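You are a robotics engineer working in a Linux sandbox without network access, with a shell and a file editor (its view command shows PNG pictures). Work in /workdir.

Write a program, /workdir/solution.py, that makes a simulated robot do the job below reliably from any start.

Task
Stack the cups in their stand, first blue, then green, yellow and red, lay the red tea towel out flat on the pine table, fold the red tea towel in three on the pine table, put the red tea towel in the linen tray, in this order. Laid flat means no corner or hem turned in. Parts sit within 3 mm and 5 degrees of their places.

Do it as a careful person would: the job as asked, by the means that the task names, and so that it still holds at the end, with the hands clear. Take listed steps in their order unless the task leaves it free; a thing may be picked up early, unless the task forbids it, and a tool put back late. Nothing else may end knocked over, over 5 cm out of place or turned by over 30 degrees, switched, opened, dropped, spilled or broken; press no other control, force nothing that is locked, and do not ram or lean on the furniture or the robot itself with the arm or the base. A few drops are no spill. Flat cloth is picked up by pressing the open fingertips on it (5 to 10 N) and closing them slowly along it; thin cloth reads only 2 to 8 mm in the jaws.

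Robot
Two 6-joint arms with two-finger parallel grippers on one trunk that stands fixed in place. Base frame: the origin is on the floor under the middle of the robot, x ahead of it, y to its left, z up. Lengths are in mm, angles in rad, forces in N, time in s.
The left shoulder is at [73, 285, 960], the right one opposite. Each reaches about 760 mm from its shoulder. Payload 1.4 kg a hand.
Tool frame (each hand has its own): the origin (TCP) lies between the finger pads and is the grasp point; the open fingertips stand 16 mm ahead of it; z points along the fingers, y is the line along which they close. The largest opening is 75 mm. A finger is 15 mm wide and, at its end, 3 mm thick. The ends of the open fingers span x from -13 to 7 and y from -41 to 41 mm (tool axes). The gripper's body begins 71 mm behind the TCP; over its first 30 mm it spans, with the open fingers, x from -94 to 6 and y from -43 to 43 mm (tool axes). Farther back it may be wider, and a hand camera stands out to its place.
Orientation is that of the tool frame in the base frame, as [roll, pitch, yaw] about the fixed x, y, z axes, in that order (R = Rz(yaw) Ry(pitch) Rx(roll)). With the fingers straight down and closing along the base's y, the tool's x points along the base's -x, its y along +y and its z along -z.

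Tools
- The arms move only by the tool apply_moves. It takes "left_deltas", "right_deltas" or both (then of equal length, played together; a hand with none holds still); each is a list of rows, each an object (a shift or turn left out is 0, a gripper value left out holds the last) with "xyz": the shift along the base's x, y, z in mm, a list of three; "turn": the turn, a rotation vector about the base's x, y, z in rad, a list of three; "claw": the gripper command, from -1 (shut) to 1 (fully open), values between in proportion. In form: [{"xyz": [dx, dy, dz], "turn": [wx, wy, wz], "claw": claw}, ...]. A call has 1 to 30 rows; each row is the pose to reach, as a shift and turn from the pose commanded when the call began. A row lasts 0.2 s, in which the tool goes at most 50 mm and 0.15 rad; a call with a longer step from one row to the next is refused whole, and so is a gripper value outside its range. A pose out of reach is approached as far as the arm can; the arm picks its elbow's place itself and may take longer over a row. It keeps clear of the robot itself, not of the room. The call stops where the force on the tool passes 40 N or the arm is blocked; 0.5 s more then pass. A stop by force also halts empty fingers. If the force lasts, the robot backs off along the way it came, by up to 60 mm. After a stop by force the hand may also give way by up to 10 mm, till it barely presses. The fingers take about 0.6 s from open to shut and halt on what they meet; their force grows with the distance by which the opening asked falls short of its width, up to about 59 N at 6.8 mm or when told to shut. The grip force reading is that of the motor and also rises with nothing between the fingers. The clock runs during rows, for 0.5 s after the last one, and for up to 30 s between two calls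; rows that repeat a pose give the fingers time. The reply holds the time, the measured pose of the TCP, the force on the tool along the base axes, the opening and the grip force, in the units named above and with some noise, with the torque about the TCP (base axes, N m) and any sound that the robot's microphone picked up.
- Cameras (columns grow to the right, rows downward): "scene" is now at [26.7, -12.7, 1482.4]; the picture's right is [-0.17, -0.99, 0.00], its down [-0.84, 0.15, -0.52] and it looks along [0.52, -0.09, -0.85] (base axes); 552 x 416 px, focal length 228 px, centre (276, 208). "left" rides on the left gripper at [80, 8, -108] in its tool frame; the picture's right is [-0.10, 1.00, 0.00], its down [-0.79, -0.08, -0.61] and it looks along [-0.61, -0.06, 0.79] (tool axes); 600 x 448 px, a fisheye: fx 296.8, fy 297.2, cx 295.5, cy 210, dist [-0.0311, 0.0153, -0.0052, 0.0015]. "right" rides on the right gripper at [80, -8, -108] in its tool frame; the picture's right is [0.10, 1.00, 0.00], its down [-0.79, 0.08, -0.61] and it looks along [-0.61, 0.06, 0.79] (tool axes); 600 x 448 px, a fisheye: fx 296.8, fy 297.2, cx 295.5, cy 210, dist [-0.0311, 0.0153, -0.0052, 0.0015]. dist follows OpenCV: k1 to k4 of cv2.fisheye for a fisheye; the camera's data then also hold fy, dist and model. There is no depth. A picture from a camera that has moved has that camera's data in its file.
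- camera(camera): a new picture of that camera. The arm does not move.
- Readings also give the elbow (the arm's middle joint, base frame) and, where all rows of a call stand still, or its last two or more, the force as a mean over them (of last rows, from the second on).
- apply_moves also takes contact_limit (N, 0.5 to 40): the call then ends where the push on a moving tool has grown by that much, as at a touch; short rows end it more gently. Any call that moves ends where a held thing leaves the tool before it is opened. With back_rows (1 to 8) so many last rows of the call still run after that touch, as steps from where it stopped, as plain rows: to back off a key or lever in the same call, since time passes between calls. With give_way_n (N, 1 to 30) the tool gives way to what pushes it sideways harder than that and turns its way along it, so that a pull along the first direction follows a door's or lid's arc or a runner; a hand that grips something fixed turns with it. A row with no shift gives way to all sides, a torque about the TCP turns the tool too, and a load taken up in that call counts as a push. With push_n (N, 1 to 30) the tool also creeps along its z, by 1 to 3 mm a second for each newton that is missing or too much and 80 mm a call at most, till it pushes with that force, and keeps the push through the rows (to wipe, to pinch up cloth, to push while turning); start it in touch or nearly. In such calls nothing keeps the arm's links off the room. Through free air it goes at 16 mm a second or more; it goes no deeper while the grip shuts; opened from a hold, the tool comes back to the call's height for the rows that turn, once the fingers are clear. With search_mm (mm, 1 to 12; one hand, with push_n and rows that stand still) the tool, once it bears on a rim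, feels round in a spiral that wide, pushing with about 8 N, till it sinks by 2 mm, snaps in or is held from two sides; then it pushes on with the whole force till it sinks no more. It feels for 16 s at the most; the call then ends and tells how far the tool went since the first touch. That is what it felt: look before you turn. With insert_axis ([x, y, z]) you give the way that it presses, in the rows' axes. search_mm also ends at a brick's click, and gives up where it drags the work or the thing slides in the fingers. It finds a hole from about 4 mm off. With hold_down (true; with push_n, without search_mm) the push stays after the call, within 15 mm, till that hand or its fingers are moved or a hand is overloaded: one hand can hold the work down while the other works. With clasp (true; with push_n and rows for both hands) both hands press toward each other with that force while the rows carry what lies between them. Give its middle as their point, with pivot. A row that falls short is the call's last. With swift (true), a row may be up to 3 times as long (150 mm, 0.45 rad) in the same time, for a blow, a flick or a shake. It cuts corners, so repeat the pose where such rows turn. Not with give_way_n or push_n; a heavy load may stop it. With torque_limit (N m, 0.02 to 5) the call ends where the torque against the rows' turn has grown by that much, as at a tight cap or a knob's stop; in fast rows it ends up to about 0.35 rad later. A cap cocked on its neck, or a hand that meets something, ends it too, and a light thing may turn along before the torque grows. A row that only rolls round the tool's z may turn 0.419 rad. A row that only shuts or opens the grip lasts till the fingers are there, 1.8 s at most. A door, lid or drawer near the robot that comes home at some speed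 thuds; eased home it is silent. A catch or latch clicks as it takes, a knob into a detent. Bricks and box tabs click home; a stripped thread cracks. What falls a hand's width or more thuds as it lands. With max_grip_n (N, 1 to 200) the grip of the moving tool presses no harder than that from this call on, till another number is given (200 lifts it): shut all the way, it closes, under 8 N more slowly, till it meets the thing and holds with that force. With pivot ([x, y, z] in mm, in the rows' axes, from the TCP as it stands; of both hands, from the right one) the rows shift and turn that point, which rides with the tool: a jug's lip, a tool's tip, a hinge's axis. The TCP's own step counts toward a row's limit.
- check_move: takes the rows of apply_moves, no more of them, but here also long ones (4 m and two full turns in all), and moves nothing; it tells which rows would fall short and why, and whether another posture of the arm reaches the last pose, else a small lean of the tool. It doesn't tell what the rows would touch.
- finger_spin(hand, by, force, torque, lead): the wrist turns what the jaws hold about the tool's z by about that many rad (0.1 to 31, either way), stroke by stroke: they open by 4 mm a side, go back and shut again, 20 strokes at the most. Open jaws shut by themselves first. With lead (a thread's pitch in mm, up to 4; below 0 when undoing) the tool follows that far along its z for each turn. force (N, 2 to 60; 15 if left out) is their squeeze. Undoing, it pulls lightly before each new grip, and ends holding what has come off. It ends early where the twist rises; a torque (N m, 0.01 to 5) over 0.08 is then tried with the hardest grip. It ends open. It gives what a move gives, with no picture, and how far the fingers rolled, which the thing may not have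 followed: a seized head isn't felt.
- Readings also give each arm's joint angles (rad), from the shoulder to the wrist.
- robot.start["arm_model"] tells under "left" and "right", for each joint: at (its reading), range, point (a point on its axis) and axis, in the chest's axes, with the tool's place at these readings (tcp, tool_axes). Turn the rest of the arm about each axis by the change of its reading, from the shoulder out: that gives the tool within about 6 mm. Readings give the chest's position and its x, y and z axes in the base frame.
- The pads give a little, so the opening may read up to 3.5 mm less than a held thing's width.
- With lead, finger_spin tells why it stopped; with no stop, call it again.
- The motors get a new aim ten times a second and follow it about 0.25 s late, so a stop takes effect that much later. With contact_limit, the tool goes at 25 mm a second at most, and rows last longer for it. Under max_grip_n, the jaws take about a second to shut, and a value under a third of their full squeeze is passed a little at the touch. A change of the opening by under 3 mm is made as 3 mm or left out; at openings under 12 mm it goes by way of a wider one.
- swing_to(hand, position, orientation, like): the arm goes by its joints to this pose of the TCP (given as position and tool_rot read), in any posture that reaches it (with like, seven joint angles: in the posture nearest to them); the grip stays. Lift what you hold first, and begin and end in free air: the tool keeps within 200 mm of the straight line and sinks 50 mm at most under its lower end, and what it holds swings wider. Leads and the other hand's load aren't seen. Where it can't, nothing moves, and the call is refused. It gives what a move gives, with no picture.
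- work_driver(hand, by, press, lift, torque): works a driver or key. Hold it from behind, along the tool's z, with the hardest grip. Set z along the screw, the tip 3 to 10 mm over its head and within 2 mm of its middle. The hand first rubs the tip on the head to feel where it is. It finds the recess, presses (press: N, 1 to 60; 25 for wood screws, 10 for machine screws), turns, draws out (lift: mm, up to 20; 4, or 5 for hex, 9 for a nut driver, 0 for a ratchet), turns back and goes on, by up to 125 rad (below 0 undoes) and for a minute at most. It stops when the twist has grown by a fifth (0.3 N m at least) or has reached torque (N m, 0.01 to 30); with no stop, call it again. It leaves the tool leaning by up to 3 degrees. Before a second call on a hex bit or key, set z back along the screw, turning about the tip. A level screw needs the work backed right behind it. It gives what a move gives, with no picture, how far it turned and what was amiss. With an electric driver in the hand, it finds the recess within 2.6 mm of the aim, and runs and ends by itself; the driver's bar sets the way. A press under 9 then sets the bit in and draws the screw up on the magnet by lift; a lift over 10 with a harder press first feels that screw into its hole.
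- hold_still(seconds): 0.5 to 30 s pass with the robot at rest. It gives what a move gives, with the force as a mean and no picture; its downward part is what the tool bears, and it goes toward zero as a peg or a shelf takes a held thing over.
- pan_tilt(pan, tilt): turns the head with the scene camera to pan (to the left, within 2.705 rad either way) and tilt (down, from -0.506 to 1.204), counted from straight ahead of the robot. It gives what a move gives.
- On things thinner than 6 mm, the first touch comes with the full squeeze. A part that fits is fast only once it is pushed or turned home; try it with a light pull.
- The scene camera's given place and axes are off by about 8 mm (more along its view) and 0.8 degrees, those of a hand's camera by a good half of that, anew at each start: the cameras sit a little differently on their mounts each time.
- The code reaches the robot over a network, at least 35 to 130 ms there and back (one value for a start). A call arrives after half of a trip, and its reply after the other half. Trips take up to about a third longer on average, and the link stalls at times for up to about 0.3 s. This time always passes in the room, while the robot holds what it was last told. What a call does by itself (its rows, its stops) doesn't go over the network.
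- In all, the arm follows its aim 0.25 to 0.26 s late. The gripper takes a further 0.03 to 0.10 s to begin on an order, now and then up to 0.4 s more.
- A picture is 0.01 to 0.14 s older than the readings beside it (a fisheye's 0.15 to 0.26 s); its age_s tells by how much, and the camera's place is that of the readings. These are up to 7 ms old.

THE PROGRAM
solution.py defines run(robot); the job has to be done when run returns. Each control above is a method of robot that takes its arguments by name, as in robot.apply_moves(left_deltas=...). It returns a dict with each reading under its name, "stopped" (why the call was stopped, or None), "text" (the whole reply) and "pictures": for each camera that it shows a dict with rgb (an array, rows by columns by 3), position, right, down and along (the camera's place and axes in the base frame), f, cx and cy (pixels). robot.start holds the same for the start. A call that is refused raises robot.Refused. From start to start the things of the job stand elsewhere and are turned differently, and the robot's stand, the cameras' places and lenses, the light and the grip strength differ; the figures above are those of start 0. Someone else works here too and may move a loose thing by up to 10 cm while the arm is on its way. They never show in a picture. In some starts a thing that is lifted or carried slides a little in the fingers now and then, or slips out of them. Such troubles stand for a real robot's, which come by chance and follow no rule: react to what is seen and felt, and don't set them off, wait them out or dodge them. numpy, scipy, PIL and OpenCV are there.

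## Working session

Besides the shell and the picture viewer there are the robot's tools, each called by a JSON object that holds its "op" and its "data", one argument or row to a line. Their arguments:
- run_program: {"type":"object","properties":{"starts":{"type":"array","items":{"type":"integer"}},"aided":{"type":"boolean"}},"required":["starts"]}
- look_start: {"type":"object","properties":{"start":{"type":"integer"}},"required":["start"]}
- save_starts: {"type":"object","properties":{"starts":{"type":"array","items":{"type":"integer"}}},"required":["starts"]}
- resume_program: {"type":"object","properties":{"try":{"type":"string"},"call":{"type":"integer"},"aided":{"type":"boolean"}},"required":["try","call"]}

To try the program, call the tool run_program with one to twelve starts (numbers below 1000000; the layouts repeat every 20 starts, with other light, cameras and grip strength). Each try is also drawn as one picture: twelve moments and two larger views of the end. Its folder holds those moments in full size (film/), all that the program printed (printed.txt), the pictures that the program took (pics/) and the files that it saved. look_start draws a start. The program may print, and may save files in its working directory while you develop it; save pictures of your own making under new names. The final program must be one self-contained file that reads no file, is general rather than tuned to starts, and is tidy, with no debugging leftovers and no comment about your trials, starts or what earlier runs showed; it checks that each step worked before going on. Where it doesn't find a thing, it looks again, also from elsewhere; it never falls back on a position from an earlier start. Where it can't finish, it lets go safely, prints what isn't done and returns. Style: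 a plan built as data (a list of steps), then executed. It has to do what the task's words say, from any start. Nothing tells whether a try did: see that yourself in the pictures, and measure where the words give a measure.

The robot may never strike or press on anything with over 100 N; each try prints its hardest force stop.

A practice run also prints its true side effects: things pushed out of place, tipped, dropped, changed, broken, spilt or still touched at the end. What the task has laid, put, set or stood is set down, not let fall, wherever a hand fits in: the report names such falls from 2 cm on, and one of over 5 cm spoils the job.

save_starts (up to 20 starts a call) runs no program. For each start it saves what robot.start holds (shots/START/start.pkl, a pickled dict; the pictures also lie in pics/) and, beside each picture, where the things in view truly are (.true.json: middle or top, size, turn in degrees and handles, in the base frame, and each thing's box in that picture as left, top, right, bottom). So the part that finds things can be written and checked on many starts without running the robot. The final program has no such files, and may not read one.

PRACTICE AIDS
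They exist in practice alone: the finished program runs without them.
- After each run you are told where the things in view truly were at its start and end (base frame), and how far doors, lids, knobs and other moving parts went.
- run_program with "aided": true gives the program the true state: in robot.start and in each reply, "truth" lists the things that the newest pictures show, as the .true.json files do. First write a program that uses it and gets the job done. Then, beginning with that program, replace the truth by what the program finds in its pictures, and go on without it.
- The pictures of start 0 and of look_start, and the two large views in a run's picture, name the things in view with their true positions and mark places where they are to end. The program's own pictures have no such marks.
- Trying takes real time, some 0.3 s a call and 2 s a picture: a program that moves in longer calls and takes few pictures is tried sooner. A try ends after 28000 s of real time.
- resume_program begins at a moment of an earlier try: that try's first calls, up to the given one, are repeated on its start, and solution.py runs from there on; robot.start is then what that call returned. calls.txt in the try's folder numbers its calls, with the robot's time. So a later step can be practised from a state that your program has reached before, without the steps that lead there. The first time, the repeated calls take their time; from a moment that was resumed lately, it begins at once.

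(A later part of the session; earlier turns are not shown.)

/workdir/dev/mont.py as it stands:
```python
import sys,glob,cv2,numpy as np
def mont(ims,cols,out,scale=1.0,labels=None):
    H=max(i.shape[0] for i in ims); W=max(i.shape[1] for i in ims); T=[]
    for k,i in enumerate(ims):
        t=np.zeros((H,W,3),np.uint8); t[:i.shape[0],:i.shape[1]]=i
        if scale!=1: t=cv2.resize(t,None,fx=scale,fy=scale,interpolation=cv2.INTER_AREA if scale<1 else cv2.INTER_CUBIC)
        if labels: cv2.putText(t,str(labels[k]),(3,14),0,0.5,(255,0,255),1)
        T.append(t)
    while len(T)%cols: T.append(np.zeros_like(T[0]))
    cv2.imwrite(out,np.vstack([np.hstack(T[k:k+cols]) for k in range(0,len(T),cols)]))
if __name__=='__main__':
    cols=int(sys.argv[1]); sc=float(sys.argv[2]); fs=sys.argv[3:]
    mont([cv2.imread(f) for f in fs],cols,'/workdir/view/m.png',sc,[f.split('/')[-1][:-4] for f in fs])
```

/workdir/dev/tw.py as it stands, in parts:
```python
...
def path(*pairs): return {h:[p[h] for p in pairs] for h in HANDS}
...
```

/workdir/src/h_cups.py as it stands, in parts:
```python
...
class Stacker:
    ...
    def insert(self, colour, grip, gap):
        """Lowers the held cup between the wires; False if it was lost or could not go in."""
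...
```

{"op": "run_program", "data": {
  "starts": [12,15,14,3,9],
  "aided": true
}}

```text
start 12: the program ran to its end; ended at 177 s after 80 calls; force stops 0; side effects: none; picture: runs/018_start12/film.png
truly, at the start (base frame, mm): wire cup stand middle [591.0, -405.0, 815.0], turned -130.0 degrees; stacking cup middle [394.0, -458.0, 771.0], turned 178.0 degrees; stacking cup middle [433.0, -557.0, 763.0], turned -59.0 degrees; stacking cup middle [471.0, -247.0, 763.0], turned -6.0 degrees; stacking cup middle [268.0, -424.0, 771.0], turned -37.0 degrees; red tea towel middle [498.0, -63.0, 760.0], its own corners [[489.0, 31.0, 746.0], [443.0, -110.0, 742.0], [501.0, -166.0, 755.0], [566.0, -4.0, 741.0]], 22% lying open; pine table top [464.0, -70.0, 740.0], turned -90.0 degrees; linen tray top [430.0, 295.0, 746.0], turned -90.0 degrees; draining board middle [344.0, -425.0, 744.0], turned -90.0 degrees; linen tray middle [430.0, 295.0, 757.0], turned -90.0 degrees
truly, at the end (base frame, mm): wire cup stand middle [591.0, -405.0, 815.0], turned -130.0 degrees; stacking cup middle [394.0, -458.0, 771.0], turned 178.0 degrees; stacking cup middle [433.0, -557.0, 763.0], turned -59.0 degrees; stacking cup middle [471.0, -247.0, 763.0], turned -6.0 degrees; stacking cup middle [268.0, -424.0, 771.0], turned -37.0 degrees; red tea towel middle [414.0, -72.0, 752.0], its own corners [[362.0, 39.0, 742.0], [458.0, -22.0, 744.0], [644.0, -19.0, 748.0], [256.0, -100.0, 741.0]], 32% lying open; pine table top [464.0, -70.0, 740.0], turned -90.0 degrees; linen tray top [430.0, 295.0, 746.0], turned -90.0 degrees; draining board middle [344.0, -425.0, 744.0], turned -90.0 degrees; linen tray middle [430.0, 295.0, 757.0], turned -90.0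 degrees
truly, parts that move: door lever turns from 0 (shut) to 40 (open) degrees: -0 at the start, -0 to -0 on the way, -0 at the end
FAIL near edge

start 15: the program ran to its end; ended at 184 s after 77 calls; force stops 0; side effects: none; picture: runs/018_start15/film.png
truly, at the start (base frame, mm): wire cup stand middle [598.0, -401.0, 815.0], turned 129.0 degrees; stacking cup middle [402.0, -449.0, 771.0], turned -156.0 degrees; stacking cup middle [271.0, -555.0, 766.0], turned -144.0 degrees; stacking cup middle [466.0, -239.0, 763.0], turned 6.0 degrees; stacking cup middle [329.0, -239.0, 763.0], turned -136.0 degrees; red tea towel middle [452.0, -44.0, 760.0], its own corners [[437.0, 51.0, 741.0], [412.0, -96.0, 741.0], [447.0, -139.0, 749.0], [540.0, 33.0, 741.0]], 22% lying open; pine table top [464.0, -70.0, 740.0], turned -90.0 degrees; linen tray top [430.0, 295.0, 746.0], turned -90.0 degrees; draining board middle [350.0, -434.0, 744.0], turned -89.0 degrees; linen tray middle [430.0, 295.0, 757.0], turned -90.0 degrees
truly, at the end (base frame, mm): wire cup stand middle [598.0, -401.0, 815.0], turned 129.0 degrees; stacking cup middle [402.0, -449.0, 771.0], turned -156.0 degrees; stacking cup middle [271.0, -555.0, 766.0], turned -144.0 degrees; stacking cup middle [466.0, -239.0, 763.0], turned 6.0 degrees; stacking cup middle [329.0, -239.0, 763.0], turned -136.0 degrees; red tea towel middle [401.0, -75.0, 749.0], its own corners [[296.0, 56.0, 746.0], [465.0, -74.0, 741.0], [623.0, -88.0, 747.0], [330.0, -76.0, 741.0]], 34% lying open; pine table top [464.0, -70.0, 740.0], turned -90.0 degrees; linen tray top [430.0, 295.0, 746.0], turned -90.0 degrees; draining board middle [350.0, -434.0, 744.0], turned -89.0 degrees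; linen tray middle [430.0, 295.0, 757.0], turned -90.0 degrees
truly, parts that move: door lever turns from 0 (shut) to 40 (open) degrees: -0 at the start, -0 to -0 on the way, -0 at the end
FAIL near edge

start 14: the program ran to its end; ended at 212 s after 94 calls; force stops 0; side effects: none; picture: runs/018_start14/film.png
truly, at the start (base frame, mm): wire cup stand middle [601.0, -275.0, 815.0], turned -165.0 degrees; stacking cup middle [469.0, -226.0, 763.0], turned 143.0 degrees; stacking cup middle [324.0, -215.0, 763.0], turned -77.0 degrees; stacking cup middle [525.0, -447.0, 763.0], turned -63.0 degrees; stacking cup middle [325.0, -499.0, 771.0], turned -4.0 degrees; red tea towel middle [497.0, -79.0, 759.0], its own corners [[498.0, 27.0, 741.0], [441.0, -117.0, 742.0], [472.0, -172.0, 762.0], [583.0, -54.0, 742.0]], 19% lying open; pine table top [464.0, -70.0, 740.0], turned -90.0 degrees; linen tray top [430.0, 295.0, 746.0], turned -90.0 degrees; draining board middle [339.0, -426.0, 744.0], turned -93.0 degrees; linen tray middle [430.0, 295.0, 757.0], turned -90.0 degrees
truly, at the end (base frame, mm): wire cup stand middle [601.0, -275.0, 815.0], turned -165.0 degrees; stacking cup middle [469.0, -226.0, 763.0], turned 143.0 degrees; stacking cup middle [324.0, -215.0, 763.0], turned -77.0 degrees; stacking cup middle [525.0, -447.0, 763.0], turned -63.0 degrees; stacking cup middle [325.0, -499.0, 771.0], turned -4.0 degrees; red tea towel middle [331.0, -13.0, 752.0], its own corners [[225.0, 174.0, 758.0], [268.0, -145.0, 777.0], [452.0, -157.0, 742.0], [303.0, 110.0, 761.0]], 38% lying open; pine table top [464.0, -70.0, 740.0], turned -90.0 degrees; linen tray top [430.0, 295.0, 746.0], turned -90.0 degrees; draining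 board middle [339.0, -426.0, 744.0], turned -93.0 degrees; linen tray middle [430.0, 295.0, 757.0], turned -90.0 degrees
truly, parts that move: door lever turns from 0 (shut) to 40 (open) degrees: -0 at the start, -0 to -0 on the way, -0 at the end
FAIL not flat

start 3: the program ran to its end; ended at 107 s after 55 calls; force stops 0; side effects: tea towel is still touched; picture: runs/018_start3/film.png
truly, at the start (base frame, mm): wire cup stand middle [585.0, -213.0, 815.0], turned 6.0 degrees; stacking cup middle [626.0, -438.0, 763.0], turned 98.0 degrees; stacking cup middle [317.0, -261.0, 771.0], turned 91.0 degrees; stacking cup middle [393.0, -275.0, 771.0], turned 79.0 degrees; stacking cup middle [342.0, -465.0, 766.0], turned -150.0 degrees; red tea towel middle [465.0, 46.0, 759.0], its own corners [[496.0, 134.0, 742.0], [419.0, 9.0, 741.0], [422.0, -50.0, 750.0], [565.0, 83.0, 741.0]], 21% lying open; linen tray top [480.0, 395.0, 746.0], turned -90.0 degrees; draining board middle [385.0, -348.0, 744.0], turned -93.0 degrees
truly, at the end (base frame, mm): wire cup stand middle [585.0, -213.0, 815.0], turned 6.0 degrees; stacking cup middle [626.0, -438.0, 763.0], turned 98.0 degrees; stacking cup middle [317.0, -261.0, 771.0], turned 91.0 degrees; stacking cup middle [393.0, -275.0, 771.0], turned 79.0 degrees; stacking cup middle [342.0, -465.0, 766.0], turned -150.0 degrees; red tea towel middle [542.0, -110.0, 827.0], its own corners [[543.0, -124.0, 1030.0], [515.0, -200.0, 756.0], [454.0, -61.0, 742.0], [520.0, -183.0, 814.0]], 17% lying open; pine table top [515.0, 30.0, 740.0], turned -90.0 degrees; linen tray top [480.0, 395.0, 746.0], turned -90.0 degrees; linen tray middle [480.0, 395.0, 757.0], turned -90.0 degrees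; draining board middle [385.0, -348.0, 744.0], turned -93.0 degrees
truly, parts that move: door lever turns from 0 (shut) to 40 (open) degrees: -0 at the start, -0 to -0 on the way, -0 at the end
FAIL lost

start 9: the program ran to its end; ended at 111 s after 55 calls; force stops 0; side effects: tea towel is still touched; picture: runs/018_start9/film.png
truly, at the start (base frame, mm): wire cup stand middle [539.0, -207.0, 815.0], turned -79.0 degrees; stacking cup middle [617.0, -365.0, 763.0], turned -149.0 degrees; stacking cup middle [279.0, -212.0, 763.0], turned -41.0 degrees; stacking cup middle [371.0, -215.0, 766.0], turned 134.0 degrees; stacking cup middle [294.0, -393.0, 771.0], turned 155.0 degrees; red tea towel middle [443.0, -34.0, 761.0], its own corners [[472.0, 60.0, 741.0], [373.0, -61.0, 742.0], [386.0, -118.0, 759.0], [523.0, -18.0, 741.0]], 21% lying open; pine table top [465.0, 30.0, 740.0], turned -90.0 degrees; linen tray top [430.0, 395.0, 746.0], turned -90.0 degrees; draining board middle [344.0, -333.0, 744.0], turned -84.0 degrees; linen tray middle [430.0, 395.0, 757.0], turned -90.0 degrees
truly, at the end (base frame, mm): wire cup stand middle [539.0, -207.0, 815.0], turned -79.0 degrees; stacking cup middle [617.0, -365.0, 763.0], turned -149.0 degrees; stacking cup middle [279.0, -212.0, 763.0], turned -41.0 degrees; stacking cup middle [371.0, -215.0, 766.0], turned 134.0 degrees; stacking cup middle [294.0, -393.0, 771.0], turned 155.0 degrees; red tea towel middle [560.0, -101.0, 831.0], its own corners [[549.0, -125.0, 1025.0], [507.0, -148.0, 741.0], [541.0, -70.0, 741.0], [486.0, -124.0, 790.0]], 12% lying open; pine table top [465.0, 30.0, 740.0], turned -90.0 degrees; linen tray top [430.0, 395.0, 746.0], turned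 -90.0 degrees; linen tray middle [430.0, 395.0, 757.0], turned -90.0 degrees; draining board middle [344.0, -333.0, 744.0], turned -84.0 degrees
truly, parts that move: door lever turns from 0 (shut) to 40 (open) degrees: -0 at the start, -0 to -0 on the way, -0 at the end
FAIL lost
```

```bash
cd /workdir; for s in 12 14 3 9; do echo == $s; grep -v "towel \(left\|right\)" runs/018_start$s/trace.txt | cut -c1-170 | tail -n +2; done; python3 - <<'E'
import sys,glob,cv2
sys.path.insert(0,'/workdir/dev')
from mont import mont
ims=[];lab=[]
for s in (12,15,14):
    fs=sorted(glob.glob('/workdir/runs/018_start%d/pics/*scene.png'%s))[4:8]
    for f in fs: ims.append(cv2.resize(cv2.imread(f)[60:284,126:426],None,fx=1.25,fy=1.25,interpolation=cv2.INTER_CUBIC)); lab.append('%d %s'%(s,f[-13:-10]))
mont(ims,4,'/workdir/view/m.png',1,lab)
E
```

```text
== 12
30 54s [stopped] stopped in row 8 (left hand): the held thing left the tool; the commanded pose is now the measured one
32 64s pinch left pos [480.3 -36.1 764.3] err [1.6 0.3 2.2] rot [ 0.2 -0.2  0.3] F [0.3 0.1 9.8] open 4.8
35 72s towel scene 0.11 1401.0 [[ 507.   -4. 1344.] [ 427.   20. 1104.] [ 455.  -75. 1058.] [ 502.   23. 1262.]] sides [254. 109. 231.  86.]
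40 81s caught pos [ 454.9  -77.  1071.2] err [-0.1 -2.  -2.8] rot [-0.2  0.2 -0.3] F [-0.8  0.3  0.3] open 1.7
47 94s towel scene 0.08 1428.0 [[ 499.   32.  920.] [ 429.   37. 1186.] [ 448.    5. 1393.] [ 419.   31. 1007.]] sides [275. 210. 388. 118.]
52 102s caught pos [495.2  30.7 937.7] err [-1.7  0.8  2.7] rot [-0.  -0.2 -0. ] F [-1.7  0.8  0.8] open 1.7
55 108s towel scene 0.14 1075.0 [[ 526.  342. 1026.] [ 581.   51.  868.] [ 533. -125. 1022.] [ 597.  234.  798.]] sides [336. 239. 428. 262.]
61 120s towel scene 0.44 788.0 [[ 280.  361.  749.] [ 441.   49.  744.] [ 289. -124.  741.] [ 520.  221.  762.]] sides [351. 230. 416. 278.]
61 120s pair [418.4  47.5 744. ] [306.9 -79.4 744. ] -41.3
65 130s [stopped] stopped in row 9 (left hand): the held thing left the tool; the commanded pose is now the measured one
68 135s [stopped] stopped in row 8 (left hand): the held thing left the tool; the commanded pose is now the measured one
71 152s pinch left pos [417.6  47.8 761.4] err [-2.5  1.4  0.4] rot [ 0.3  0.7 -0.2] F [ 1.8 -2.6 10.9] open 0.0
71 152s pinch right pos [311.1 -72.3 765.1] err [2.5 8.  4.1] rot [ 2.5 -0.8  0.1] F [ 1.5 -0.4 12.2] open 1.7
74 160s towel scene 0.1 1230.0 [[ 334.   47.  741.] [ 368. -101.  997.] [ 364.  -80. 1227.] [ 317. -126.  787.]] sides [298. 231. 445. 180.]
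80 176s towel scene 0.32 785.0 [[ 362.   39.  742.] [ 458.  -22.  744.] [ 644.  -19.  748.] [ 256. -100.  741.]] sides [114. 186. 396. 175.]
80 176s FAIL near edge
== 14
30 55s [stopped] stopped in row 8 (left hand): the held thing left the tool; the commanded pose is now the measured one
32 65s pinch left pos [477.3 -52.6 762.9] err [0.5 0.  0.6] rot [-0.  -0.1  0.5] F [-4.2  2.7  8.8] open 6.7
35 73s towel scene 0.08 1400.0 [[ 476.   21. 1338.] [ 460.  -31. 1157.] [ 501.  -44. 1062.] [ 488.   30. 1252.]] sides [189. 104. 204.  87.]
40 81s caught pos [ 499.2  -43.7 1074.3] err [-1.8  0.3 -3.7] rot [-0.2  0.7 -0.3] F [-1.   0.  -0.7] open 1.9
47 94s towel scene 0.09 1464.0 [[ 478.  -46. 1032.] [ 416.   76. 1353.] [ 457.   18. 1382.] [ 502.   44. 1077.]] sides [349.  77. 309. 103.]
52 104s caught pos [ 477.7  -45.  1048.9] err [-0.3  0.   0.9] rot [ 0.3 -0.1 -0.2] F [-1.1  0.9  0.8] open 0.0
55 109s towel scene 0.15 1109.0 [[ 531.  311.  979.] [ 559.   61. 1004.] [ 535.  -93. 1020.] [ 618.  312. 1070.]] sides [253. 157. 416. 126.]
61 122s towel scene 0.31 803.0 [[318. 346. 756.] [288.  92. 742.] [318. -82. 743.] [393. 280. 758.]] sides [256. 177. 370. 100.]
61 122s pair [275.   73.5 742. ] [303.7 -93.  742. ] 9.78
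65 133s pinch left pos [276.5  73.3 760.3] err [-0.4 -0.  -0.7] rot [-0.1  0.1 -0.3] F [ 0.6 -0.2 10.7] open 0.0
65 133s pinch right pos [305.9 -92.5 761.6] err [ 0.4 -0.3  0.6] rot [ 0.  -0.3 -0. ] F [ 0.4  0.8 10.8] open 0.0
70 139s towel scene 0.31 803.0 [[318. 346. 755.] [287.  91. 742.] [318. -82. 743.] [393. 280. 758.]] sides [257. 176. 370. 100.]
76 158s towel scene 0.31 803.0 [[318. 346. 755.] [287.  91. 742.] [318. -82. 743.] [393. 280. 758.]] sides [257. 176. 370. 100.]
76 158s pair [332.  328.2 755. ] [304.8 105.  742. ] -6.93
80 170s [stopped] stopped in row 11 (left hand): the held thing left the tool; the commanded pose is now the measured one
83 186s pinch left pos [333.6 322.9 768. ] err [-0.4 -5.5  7. ] rot [-2.  -0.   0.2] F [ 0.4 -0.1 18.7] open 2.6
83 186s pinch right pos [306.4 102.8 764.9] err [-0.4 -2.4  3.9] rot [-0.4  0.1  0.2] F [ 1.   1.4 11.5] open 2.6
87 196s towel scene 0.18 1203.0 [[ 592.  127. 1115.] [ 626.  -59. 1144.] [ 616. -138.  893.] [ 695.  101. 1115.]] sides [191. 263. 336. 106.]
87 196s F pos [ 625.1  105.8 1183.1] err [ 0.3 -0.4 -2.9] rot [-0.1  0.5  0.2] F [-3.4  0.8 -3.5] open 2.2 pos [ 625.2 -104.3 1181.7] err [ 0.3  1.9 -4.3] rot [-0.2  0.5 
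90 205s towel scene 0.36 781.0 [[ 233.  164.  775.] [ 254. -147.  749.] [ 452. -156.  741.] [ 308.  110.  760.]] sides [313. 198. 303.  94.]
94 212s towel scene 0.38 781.0 [[ 225.  174.  758.] [ 268. -145.  777.] [ 452. -157.  742.] [ 303.  110.  761.]] sides [322. 188. 306. 101.]
94 212s FAIL not flat
== 3
30 53s [stopped] stopped in row 12 (left hand): the held thing left the tool; the commanded pose is now the measured one
32 63s pinch left pos [460.5  63.5 767.9] err [ 3.2 -4.5  6.9] rot [-0.9 -1.4  0.4] F [ 1.  -0.3 12.4] open 3.1
35 71s towel scene 0.09 1401.0 [[ 440.   -1. 1163.] [ 500.  -17. 1191.] [ 537.  -37. 1269.] [ 554.  -34. 1230.]] sides [ 68.  89.  43. 136.]
40 80s caught pos [ 438.7   -2.2 1181.8] err [-0.4 -0.1  2.8] rot [ 0.1 -0.4 -0.2] F [-0.8  0.  -0.3] open 1.8
47 93s towel scene 0.09 1426.0 [[ 455.   18. 1394.] [ 445.   -9. 1021.] [ 426.   44.  929.] [ 483.  -49. 1191.]] sides [374. 108. 284. 216.]
52 102s caught pos [425.5  37.9 946.7] err [ 0.5 -1.1  0.7] rot [ 0.  -0.2  0. ] F [-0.4  0.7  0.8] open 0.0
55 107s towel scene 0.17 1055.0 [[ 543. -124. 1030.] [ 515. -200.  756.] [ 454.  -61.  742.] [ 521. -183.  814.]] sides [286. 152. 157. 225.]
55 107s FAIL lost
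== 9
30 56s [stopped] stopped in row 8 (left hand): the held thing left the tool; the commanded pose is now the measured one
32 65s pinch left pos [420.2 -13.7 766.4] err [ 0.2 -3.1  5.4] rot [-1.2  0.6 -0. ] F [ 0.3 -0.5 12.7] open 8.4
35 74s towel scene 0.09 1423.0 [[ 429.   26. 1212.] [ 480.  -79. 1243.] [ 439.  -56. 1320.] [ 526.  -18. 1248.]] sides [121.  90. 119. 112.]
40 83s caught pos [ 432.5   28.1 1228.1] err [-0.5  1.1  0.1] rot [ 0.   0.3 -0.3] F [-0.4 -1.  -0.7] open 1.6
47 97s towel scene 0.09 1434.0 [[ 464.   16. 1399.] [ 496.  -20. 1060.] [ 524.   40.  951.] [ 405.  -10. 1163.]] sides [342. 128. 248. 245.]
52 106s caught pos [519.6  37.7 959.6] err [-1.4  0.7 -6.4] rot [ 0.7  1.  -0. ] F [-2.   0.8  0.1] open 0.0
55 111s towel scene 0.12 1057.0 [[ 549. -125. 1025.] [ 507. -148.  741.] [ 541.  -70.  741.] [ 488. -123.  789.]] sides [288.  85.  89. 244.]
55 111s FAIL lost
```

View /workdir/view/m.png

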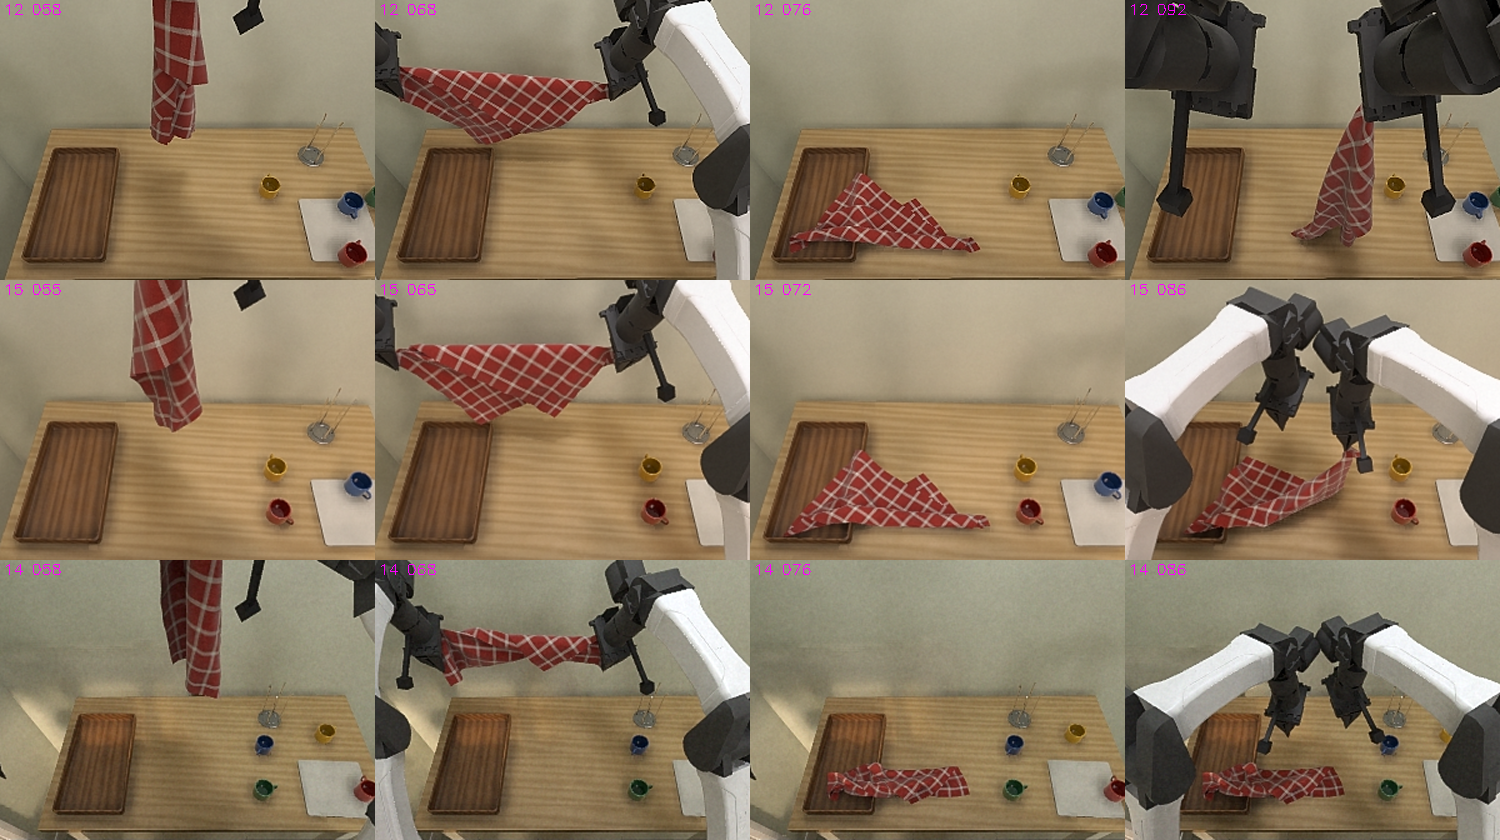

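```bash
cd /workdir; ls -la . src dev runs | head -100; wc -l src/*.py dev/*.py
```

```text
.:
total 128
drwxr-xr-x 10 agent agent  4096 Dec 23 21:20 .
drwxr-xr-x 22 root  root   4096 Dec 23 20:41 ..
drwxr-xr-x  2 agent agent  4096 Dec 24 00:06 __pycache__
drwxr-xr-x  2 agent agent  4096 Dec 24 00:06 dev
drwxr-xr-x  2 agent agent  4096 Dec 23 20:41 pics
drwxr-xr-x 38 agent agent  4096 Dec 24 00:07 runs
drwxr-xr-x 62 agent agent  4096 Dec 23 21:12 shots
-rw-r--r--  1 agent agent 87625 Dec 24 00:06 solution.py
drwxr-xr-x  2 agent agent  4096 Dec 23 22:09 src
drwxr-xr-x  3 agent agent  4096 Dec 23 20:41 start0
drwxr-xr-x  2 agent agent  4096 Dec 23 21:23 view

dev:
total 144
drwxr-xr-x  2 agent agent 4096 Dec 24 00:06 .
drwxr-xr-x 10 agent agent 4096 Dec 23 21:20 ..
-rw-r--r--  1 agent agent 4459 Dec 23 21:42 ba.py
-rw-r--r--  1 agent agent 2240 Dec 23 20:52 base0.py
-rwxr-xr-x  1 agent agent  194 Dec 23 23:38 build.sh
-rw-r--r--  1 agent agent 1311 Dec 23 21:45 calcheck.py
-rw-r--r--  1 agent agent 6151 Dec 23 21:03 calib.py
-rw-r--r--  1 agent agent  725 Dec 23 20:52 cam0.py
-rw-r--r--  1 agent agent 2543 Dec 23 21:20 e1.py
-rw-r--r--  1 agent agent 1003 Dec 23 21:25 e2.py
-rw-r--r--  1 agent agent  460 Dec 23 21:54 e3.py
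-rw-r--r--  1 agent agent 1321 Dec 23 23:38 e4.py
-rw-r--r--  1 agent agent 1302 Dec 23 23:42 e5.py
-rw-r--r--  1 agent agent 1255 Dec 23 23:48 e6.py
-rw-r--r--  1 agent agent  855 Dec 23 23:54 e7.py
-rw-r--r--  1 agent agent  847 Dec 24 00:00 e8.py
-rw-r--r--  1 agent agent  790 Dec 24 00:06 e9.py
-rw-r--r--  1 agent agent 2322 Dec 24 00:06 fake.py
-rw-r--r--  1 agent agent 4358 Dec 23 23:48 harness.py
-rw-r--r--  1 agent agent 2091 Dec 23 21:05 jointfit.py
-rw-r--r--  1 agent agent  351 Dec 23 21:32 jointfit_g.py
-rw-r--r--  1 agent agent 2041 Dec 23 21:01 kin.py
-rw-r--r--  1 agent agent 2066 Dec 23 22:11 load.py
-rw-r--r--  1 agent agent  801 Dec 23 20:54 mont.py
-rw-r--r--  1 agent agent 2020 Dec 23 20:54 overlay.py
-rw-r--r--  1 agent agent  726 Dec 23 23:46 pics.py
-rw-r--r--  1 agent agent 2116 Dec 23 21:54 plancheck.py
-rw-r--r--  1 agent agent 1184 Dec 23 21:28 pnp.py
-rw-r--r--  1 agent agent  871 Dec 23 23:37 stiff.py
-rw-r--r--  1 agent agent 2066 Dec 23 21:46 thingcheck.py
-rw-r--r--  1 agent agent 9311 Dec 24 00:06 tw.py

runs:
total 152
drwxr-xr-x 38 agent agent 4096 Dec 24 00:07 .
drwxr-xr-x 10 agent agent 4096 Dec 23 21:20 ..
drwxr-xr-x  4 agent agent 4096 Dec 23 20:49 002_start2
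drwxr-xr-x  4 agent agent 4096 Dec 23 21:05 003_start2
drwxr-xr-x  4 agent agent 4096 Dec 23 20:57 004_start9
drwxr-xr-x  4 agent agent 4096 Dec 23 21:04 005_start12
drwxr-xr-x  4 agent agent 4096 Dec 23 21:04 005_start4
drwxr-xr-x  4 agent agent 4096 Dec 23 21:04 005_start7
drwxr-xr-x  4 agent agent 4096 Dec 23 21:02 006_start3
drwxr-xr-x  4 agent agent 4096 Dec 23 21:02 006_start5
drwxr-xr-x  4 agent agent 4096 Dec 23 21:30 009_start2
drwxr-xr-x  4 agent agent 4096 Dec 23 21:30 009_start3
drwxr-xr-x  4 agent agent 4096 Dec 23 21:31 009_start5
drwxr-xr-x  4 agent agent 4096 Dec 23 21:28 010_start2
drwxr-xr-x  4 agent agent 4096 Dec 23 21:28 010_start4
drwxr-xr-x  4 agent agent 4096 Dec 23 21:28 010_start7
drwxr-xr-x  4 agent agent 4096 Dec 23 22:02 011_start5
drwxr-xr-x  4 agent agent 4096 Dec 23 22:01 011_start9
drwxr-xr-x  4 agent agent 4096 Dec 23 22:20 012_start0
drwxr-xr-x  4 agent agent 4096 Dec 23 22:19 012_start1
drwxr-xr-x  4 agent agent 4096 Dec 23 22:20 012_start10
drwxr-xr-x  4 agent agent 4096 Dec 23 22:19 012_start3
drwxr-xr-x  4 agent agent 4096 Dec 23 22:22 012_start4
drwxr-xr-x  4 agent agent 4096 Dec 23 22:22 012_start6
drwxr-xr-x  4 agent agent 4096 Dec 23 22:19 012_start7
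drwxr-xr-x  4 agent agent 4096 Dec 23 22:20 012_start8
drwxr-xr-x  4 agent agent 4096 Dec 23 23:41 013_start12
drwxr-xr-x  4 agent agent 4096 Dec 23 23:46 014_start12
drwxr-xr-x  4 agent agent 4096 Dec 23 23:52 015_start12
drwxr-xr-x  4 agent agent 4096 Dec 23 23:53 015_start13
drwxr-xr-x  4 agent agent 4096 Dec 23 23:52 015_start15
drwxr-xr-x  4 agent agent 4096 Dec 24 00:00 016_start13
drwxr-xr-x  4 agent agent 4096 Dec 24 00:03 017_start13
drwxr-xr-x  4 agent agent 4096 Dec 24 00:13 018_start12
drwxr-xr-x  4 agent agent 4096 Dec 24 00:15 018_start14
drwxr-xr-x  4 agent agent 4096 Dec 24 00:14 018_start15
drwxr-xr-x  4 agent agent 4096 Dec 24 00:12 018_start3
drwxr-xr-x  4 agent agent 4096 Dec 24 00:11 018_start9

src:
total 96
drwxr-xr-x  2 agent agent  4096 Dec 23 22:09 .
drwxr-xr-x 10 agent agent  4096 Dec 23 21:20 ..
-rw-r--r--  1 agent agent  4716 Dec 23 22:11 a_geometry.py
-rw-r--r--  1 agent agent  7889 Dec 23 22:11 b_view.py
-rw-r--r--  1 agent agent 11849 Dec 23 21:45 c_calibration.py
-rw-r--r--  1 agent agent 17129 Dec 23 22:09 d_things.py
-rw-r--r--  1 agent agent  4470 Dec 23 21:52 e_room.py
-rw-r--r--  1 agent agent  7698 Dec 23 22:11 f_motion.py
-rw-r--r--  1 agent agent  4963 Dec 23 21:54 g_worker.py
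   137 src/a_geometry.py
   166 src/b_view.py
   236 src/c_calibration.py
   340 src/d_things.py
    97 src/e_room.py
   173 src/f_motion.py
   101 src/g_worker.py
   290 src/h_cups.py
    60 dev/ba.py
    42 dev/base0.py
    22 dev/calcheck.py
   104 dev/calib.py
    13 dev/cam0.py
    38 dev/e1.py
    16 dev/e2.py
    11 dev/e3.py
    20 dev/e4.py
    16 dev/e5.py
    18 dev/e6.py
    13 dev/e7.py
    14 dev/e8.py
    18 dev/e9.py
    36 dev/fake.py
    67 dev/harness.py
    32 dev/jointfit.py
     6 dev/jointfit_g.py
    40 dev/kin.py
    38 dev/load.py
    13 dev/mont.py
    38 dev/overlay.py
    13 dev/pics.py
    30 dev/plancheck.py
    24 dev/pnp.py
    17 dev/stiff.py
    26 dev/thingcheck.py
   150 dev/tw.py
  2475 total
```

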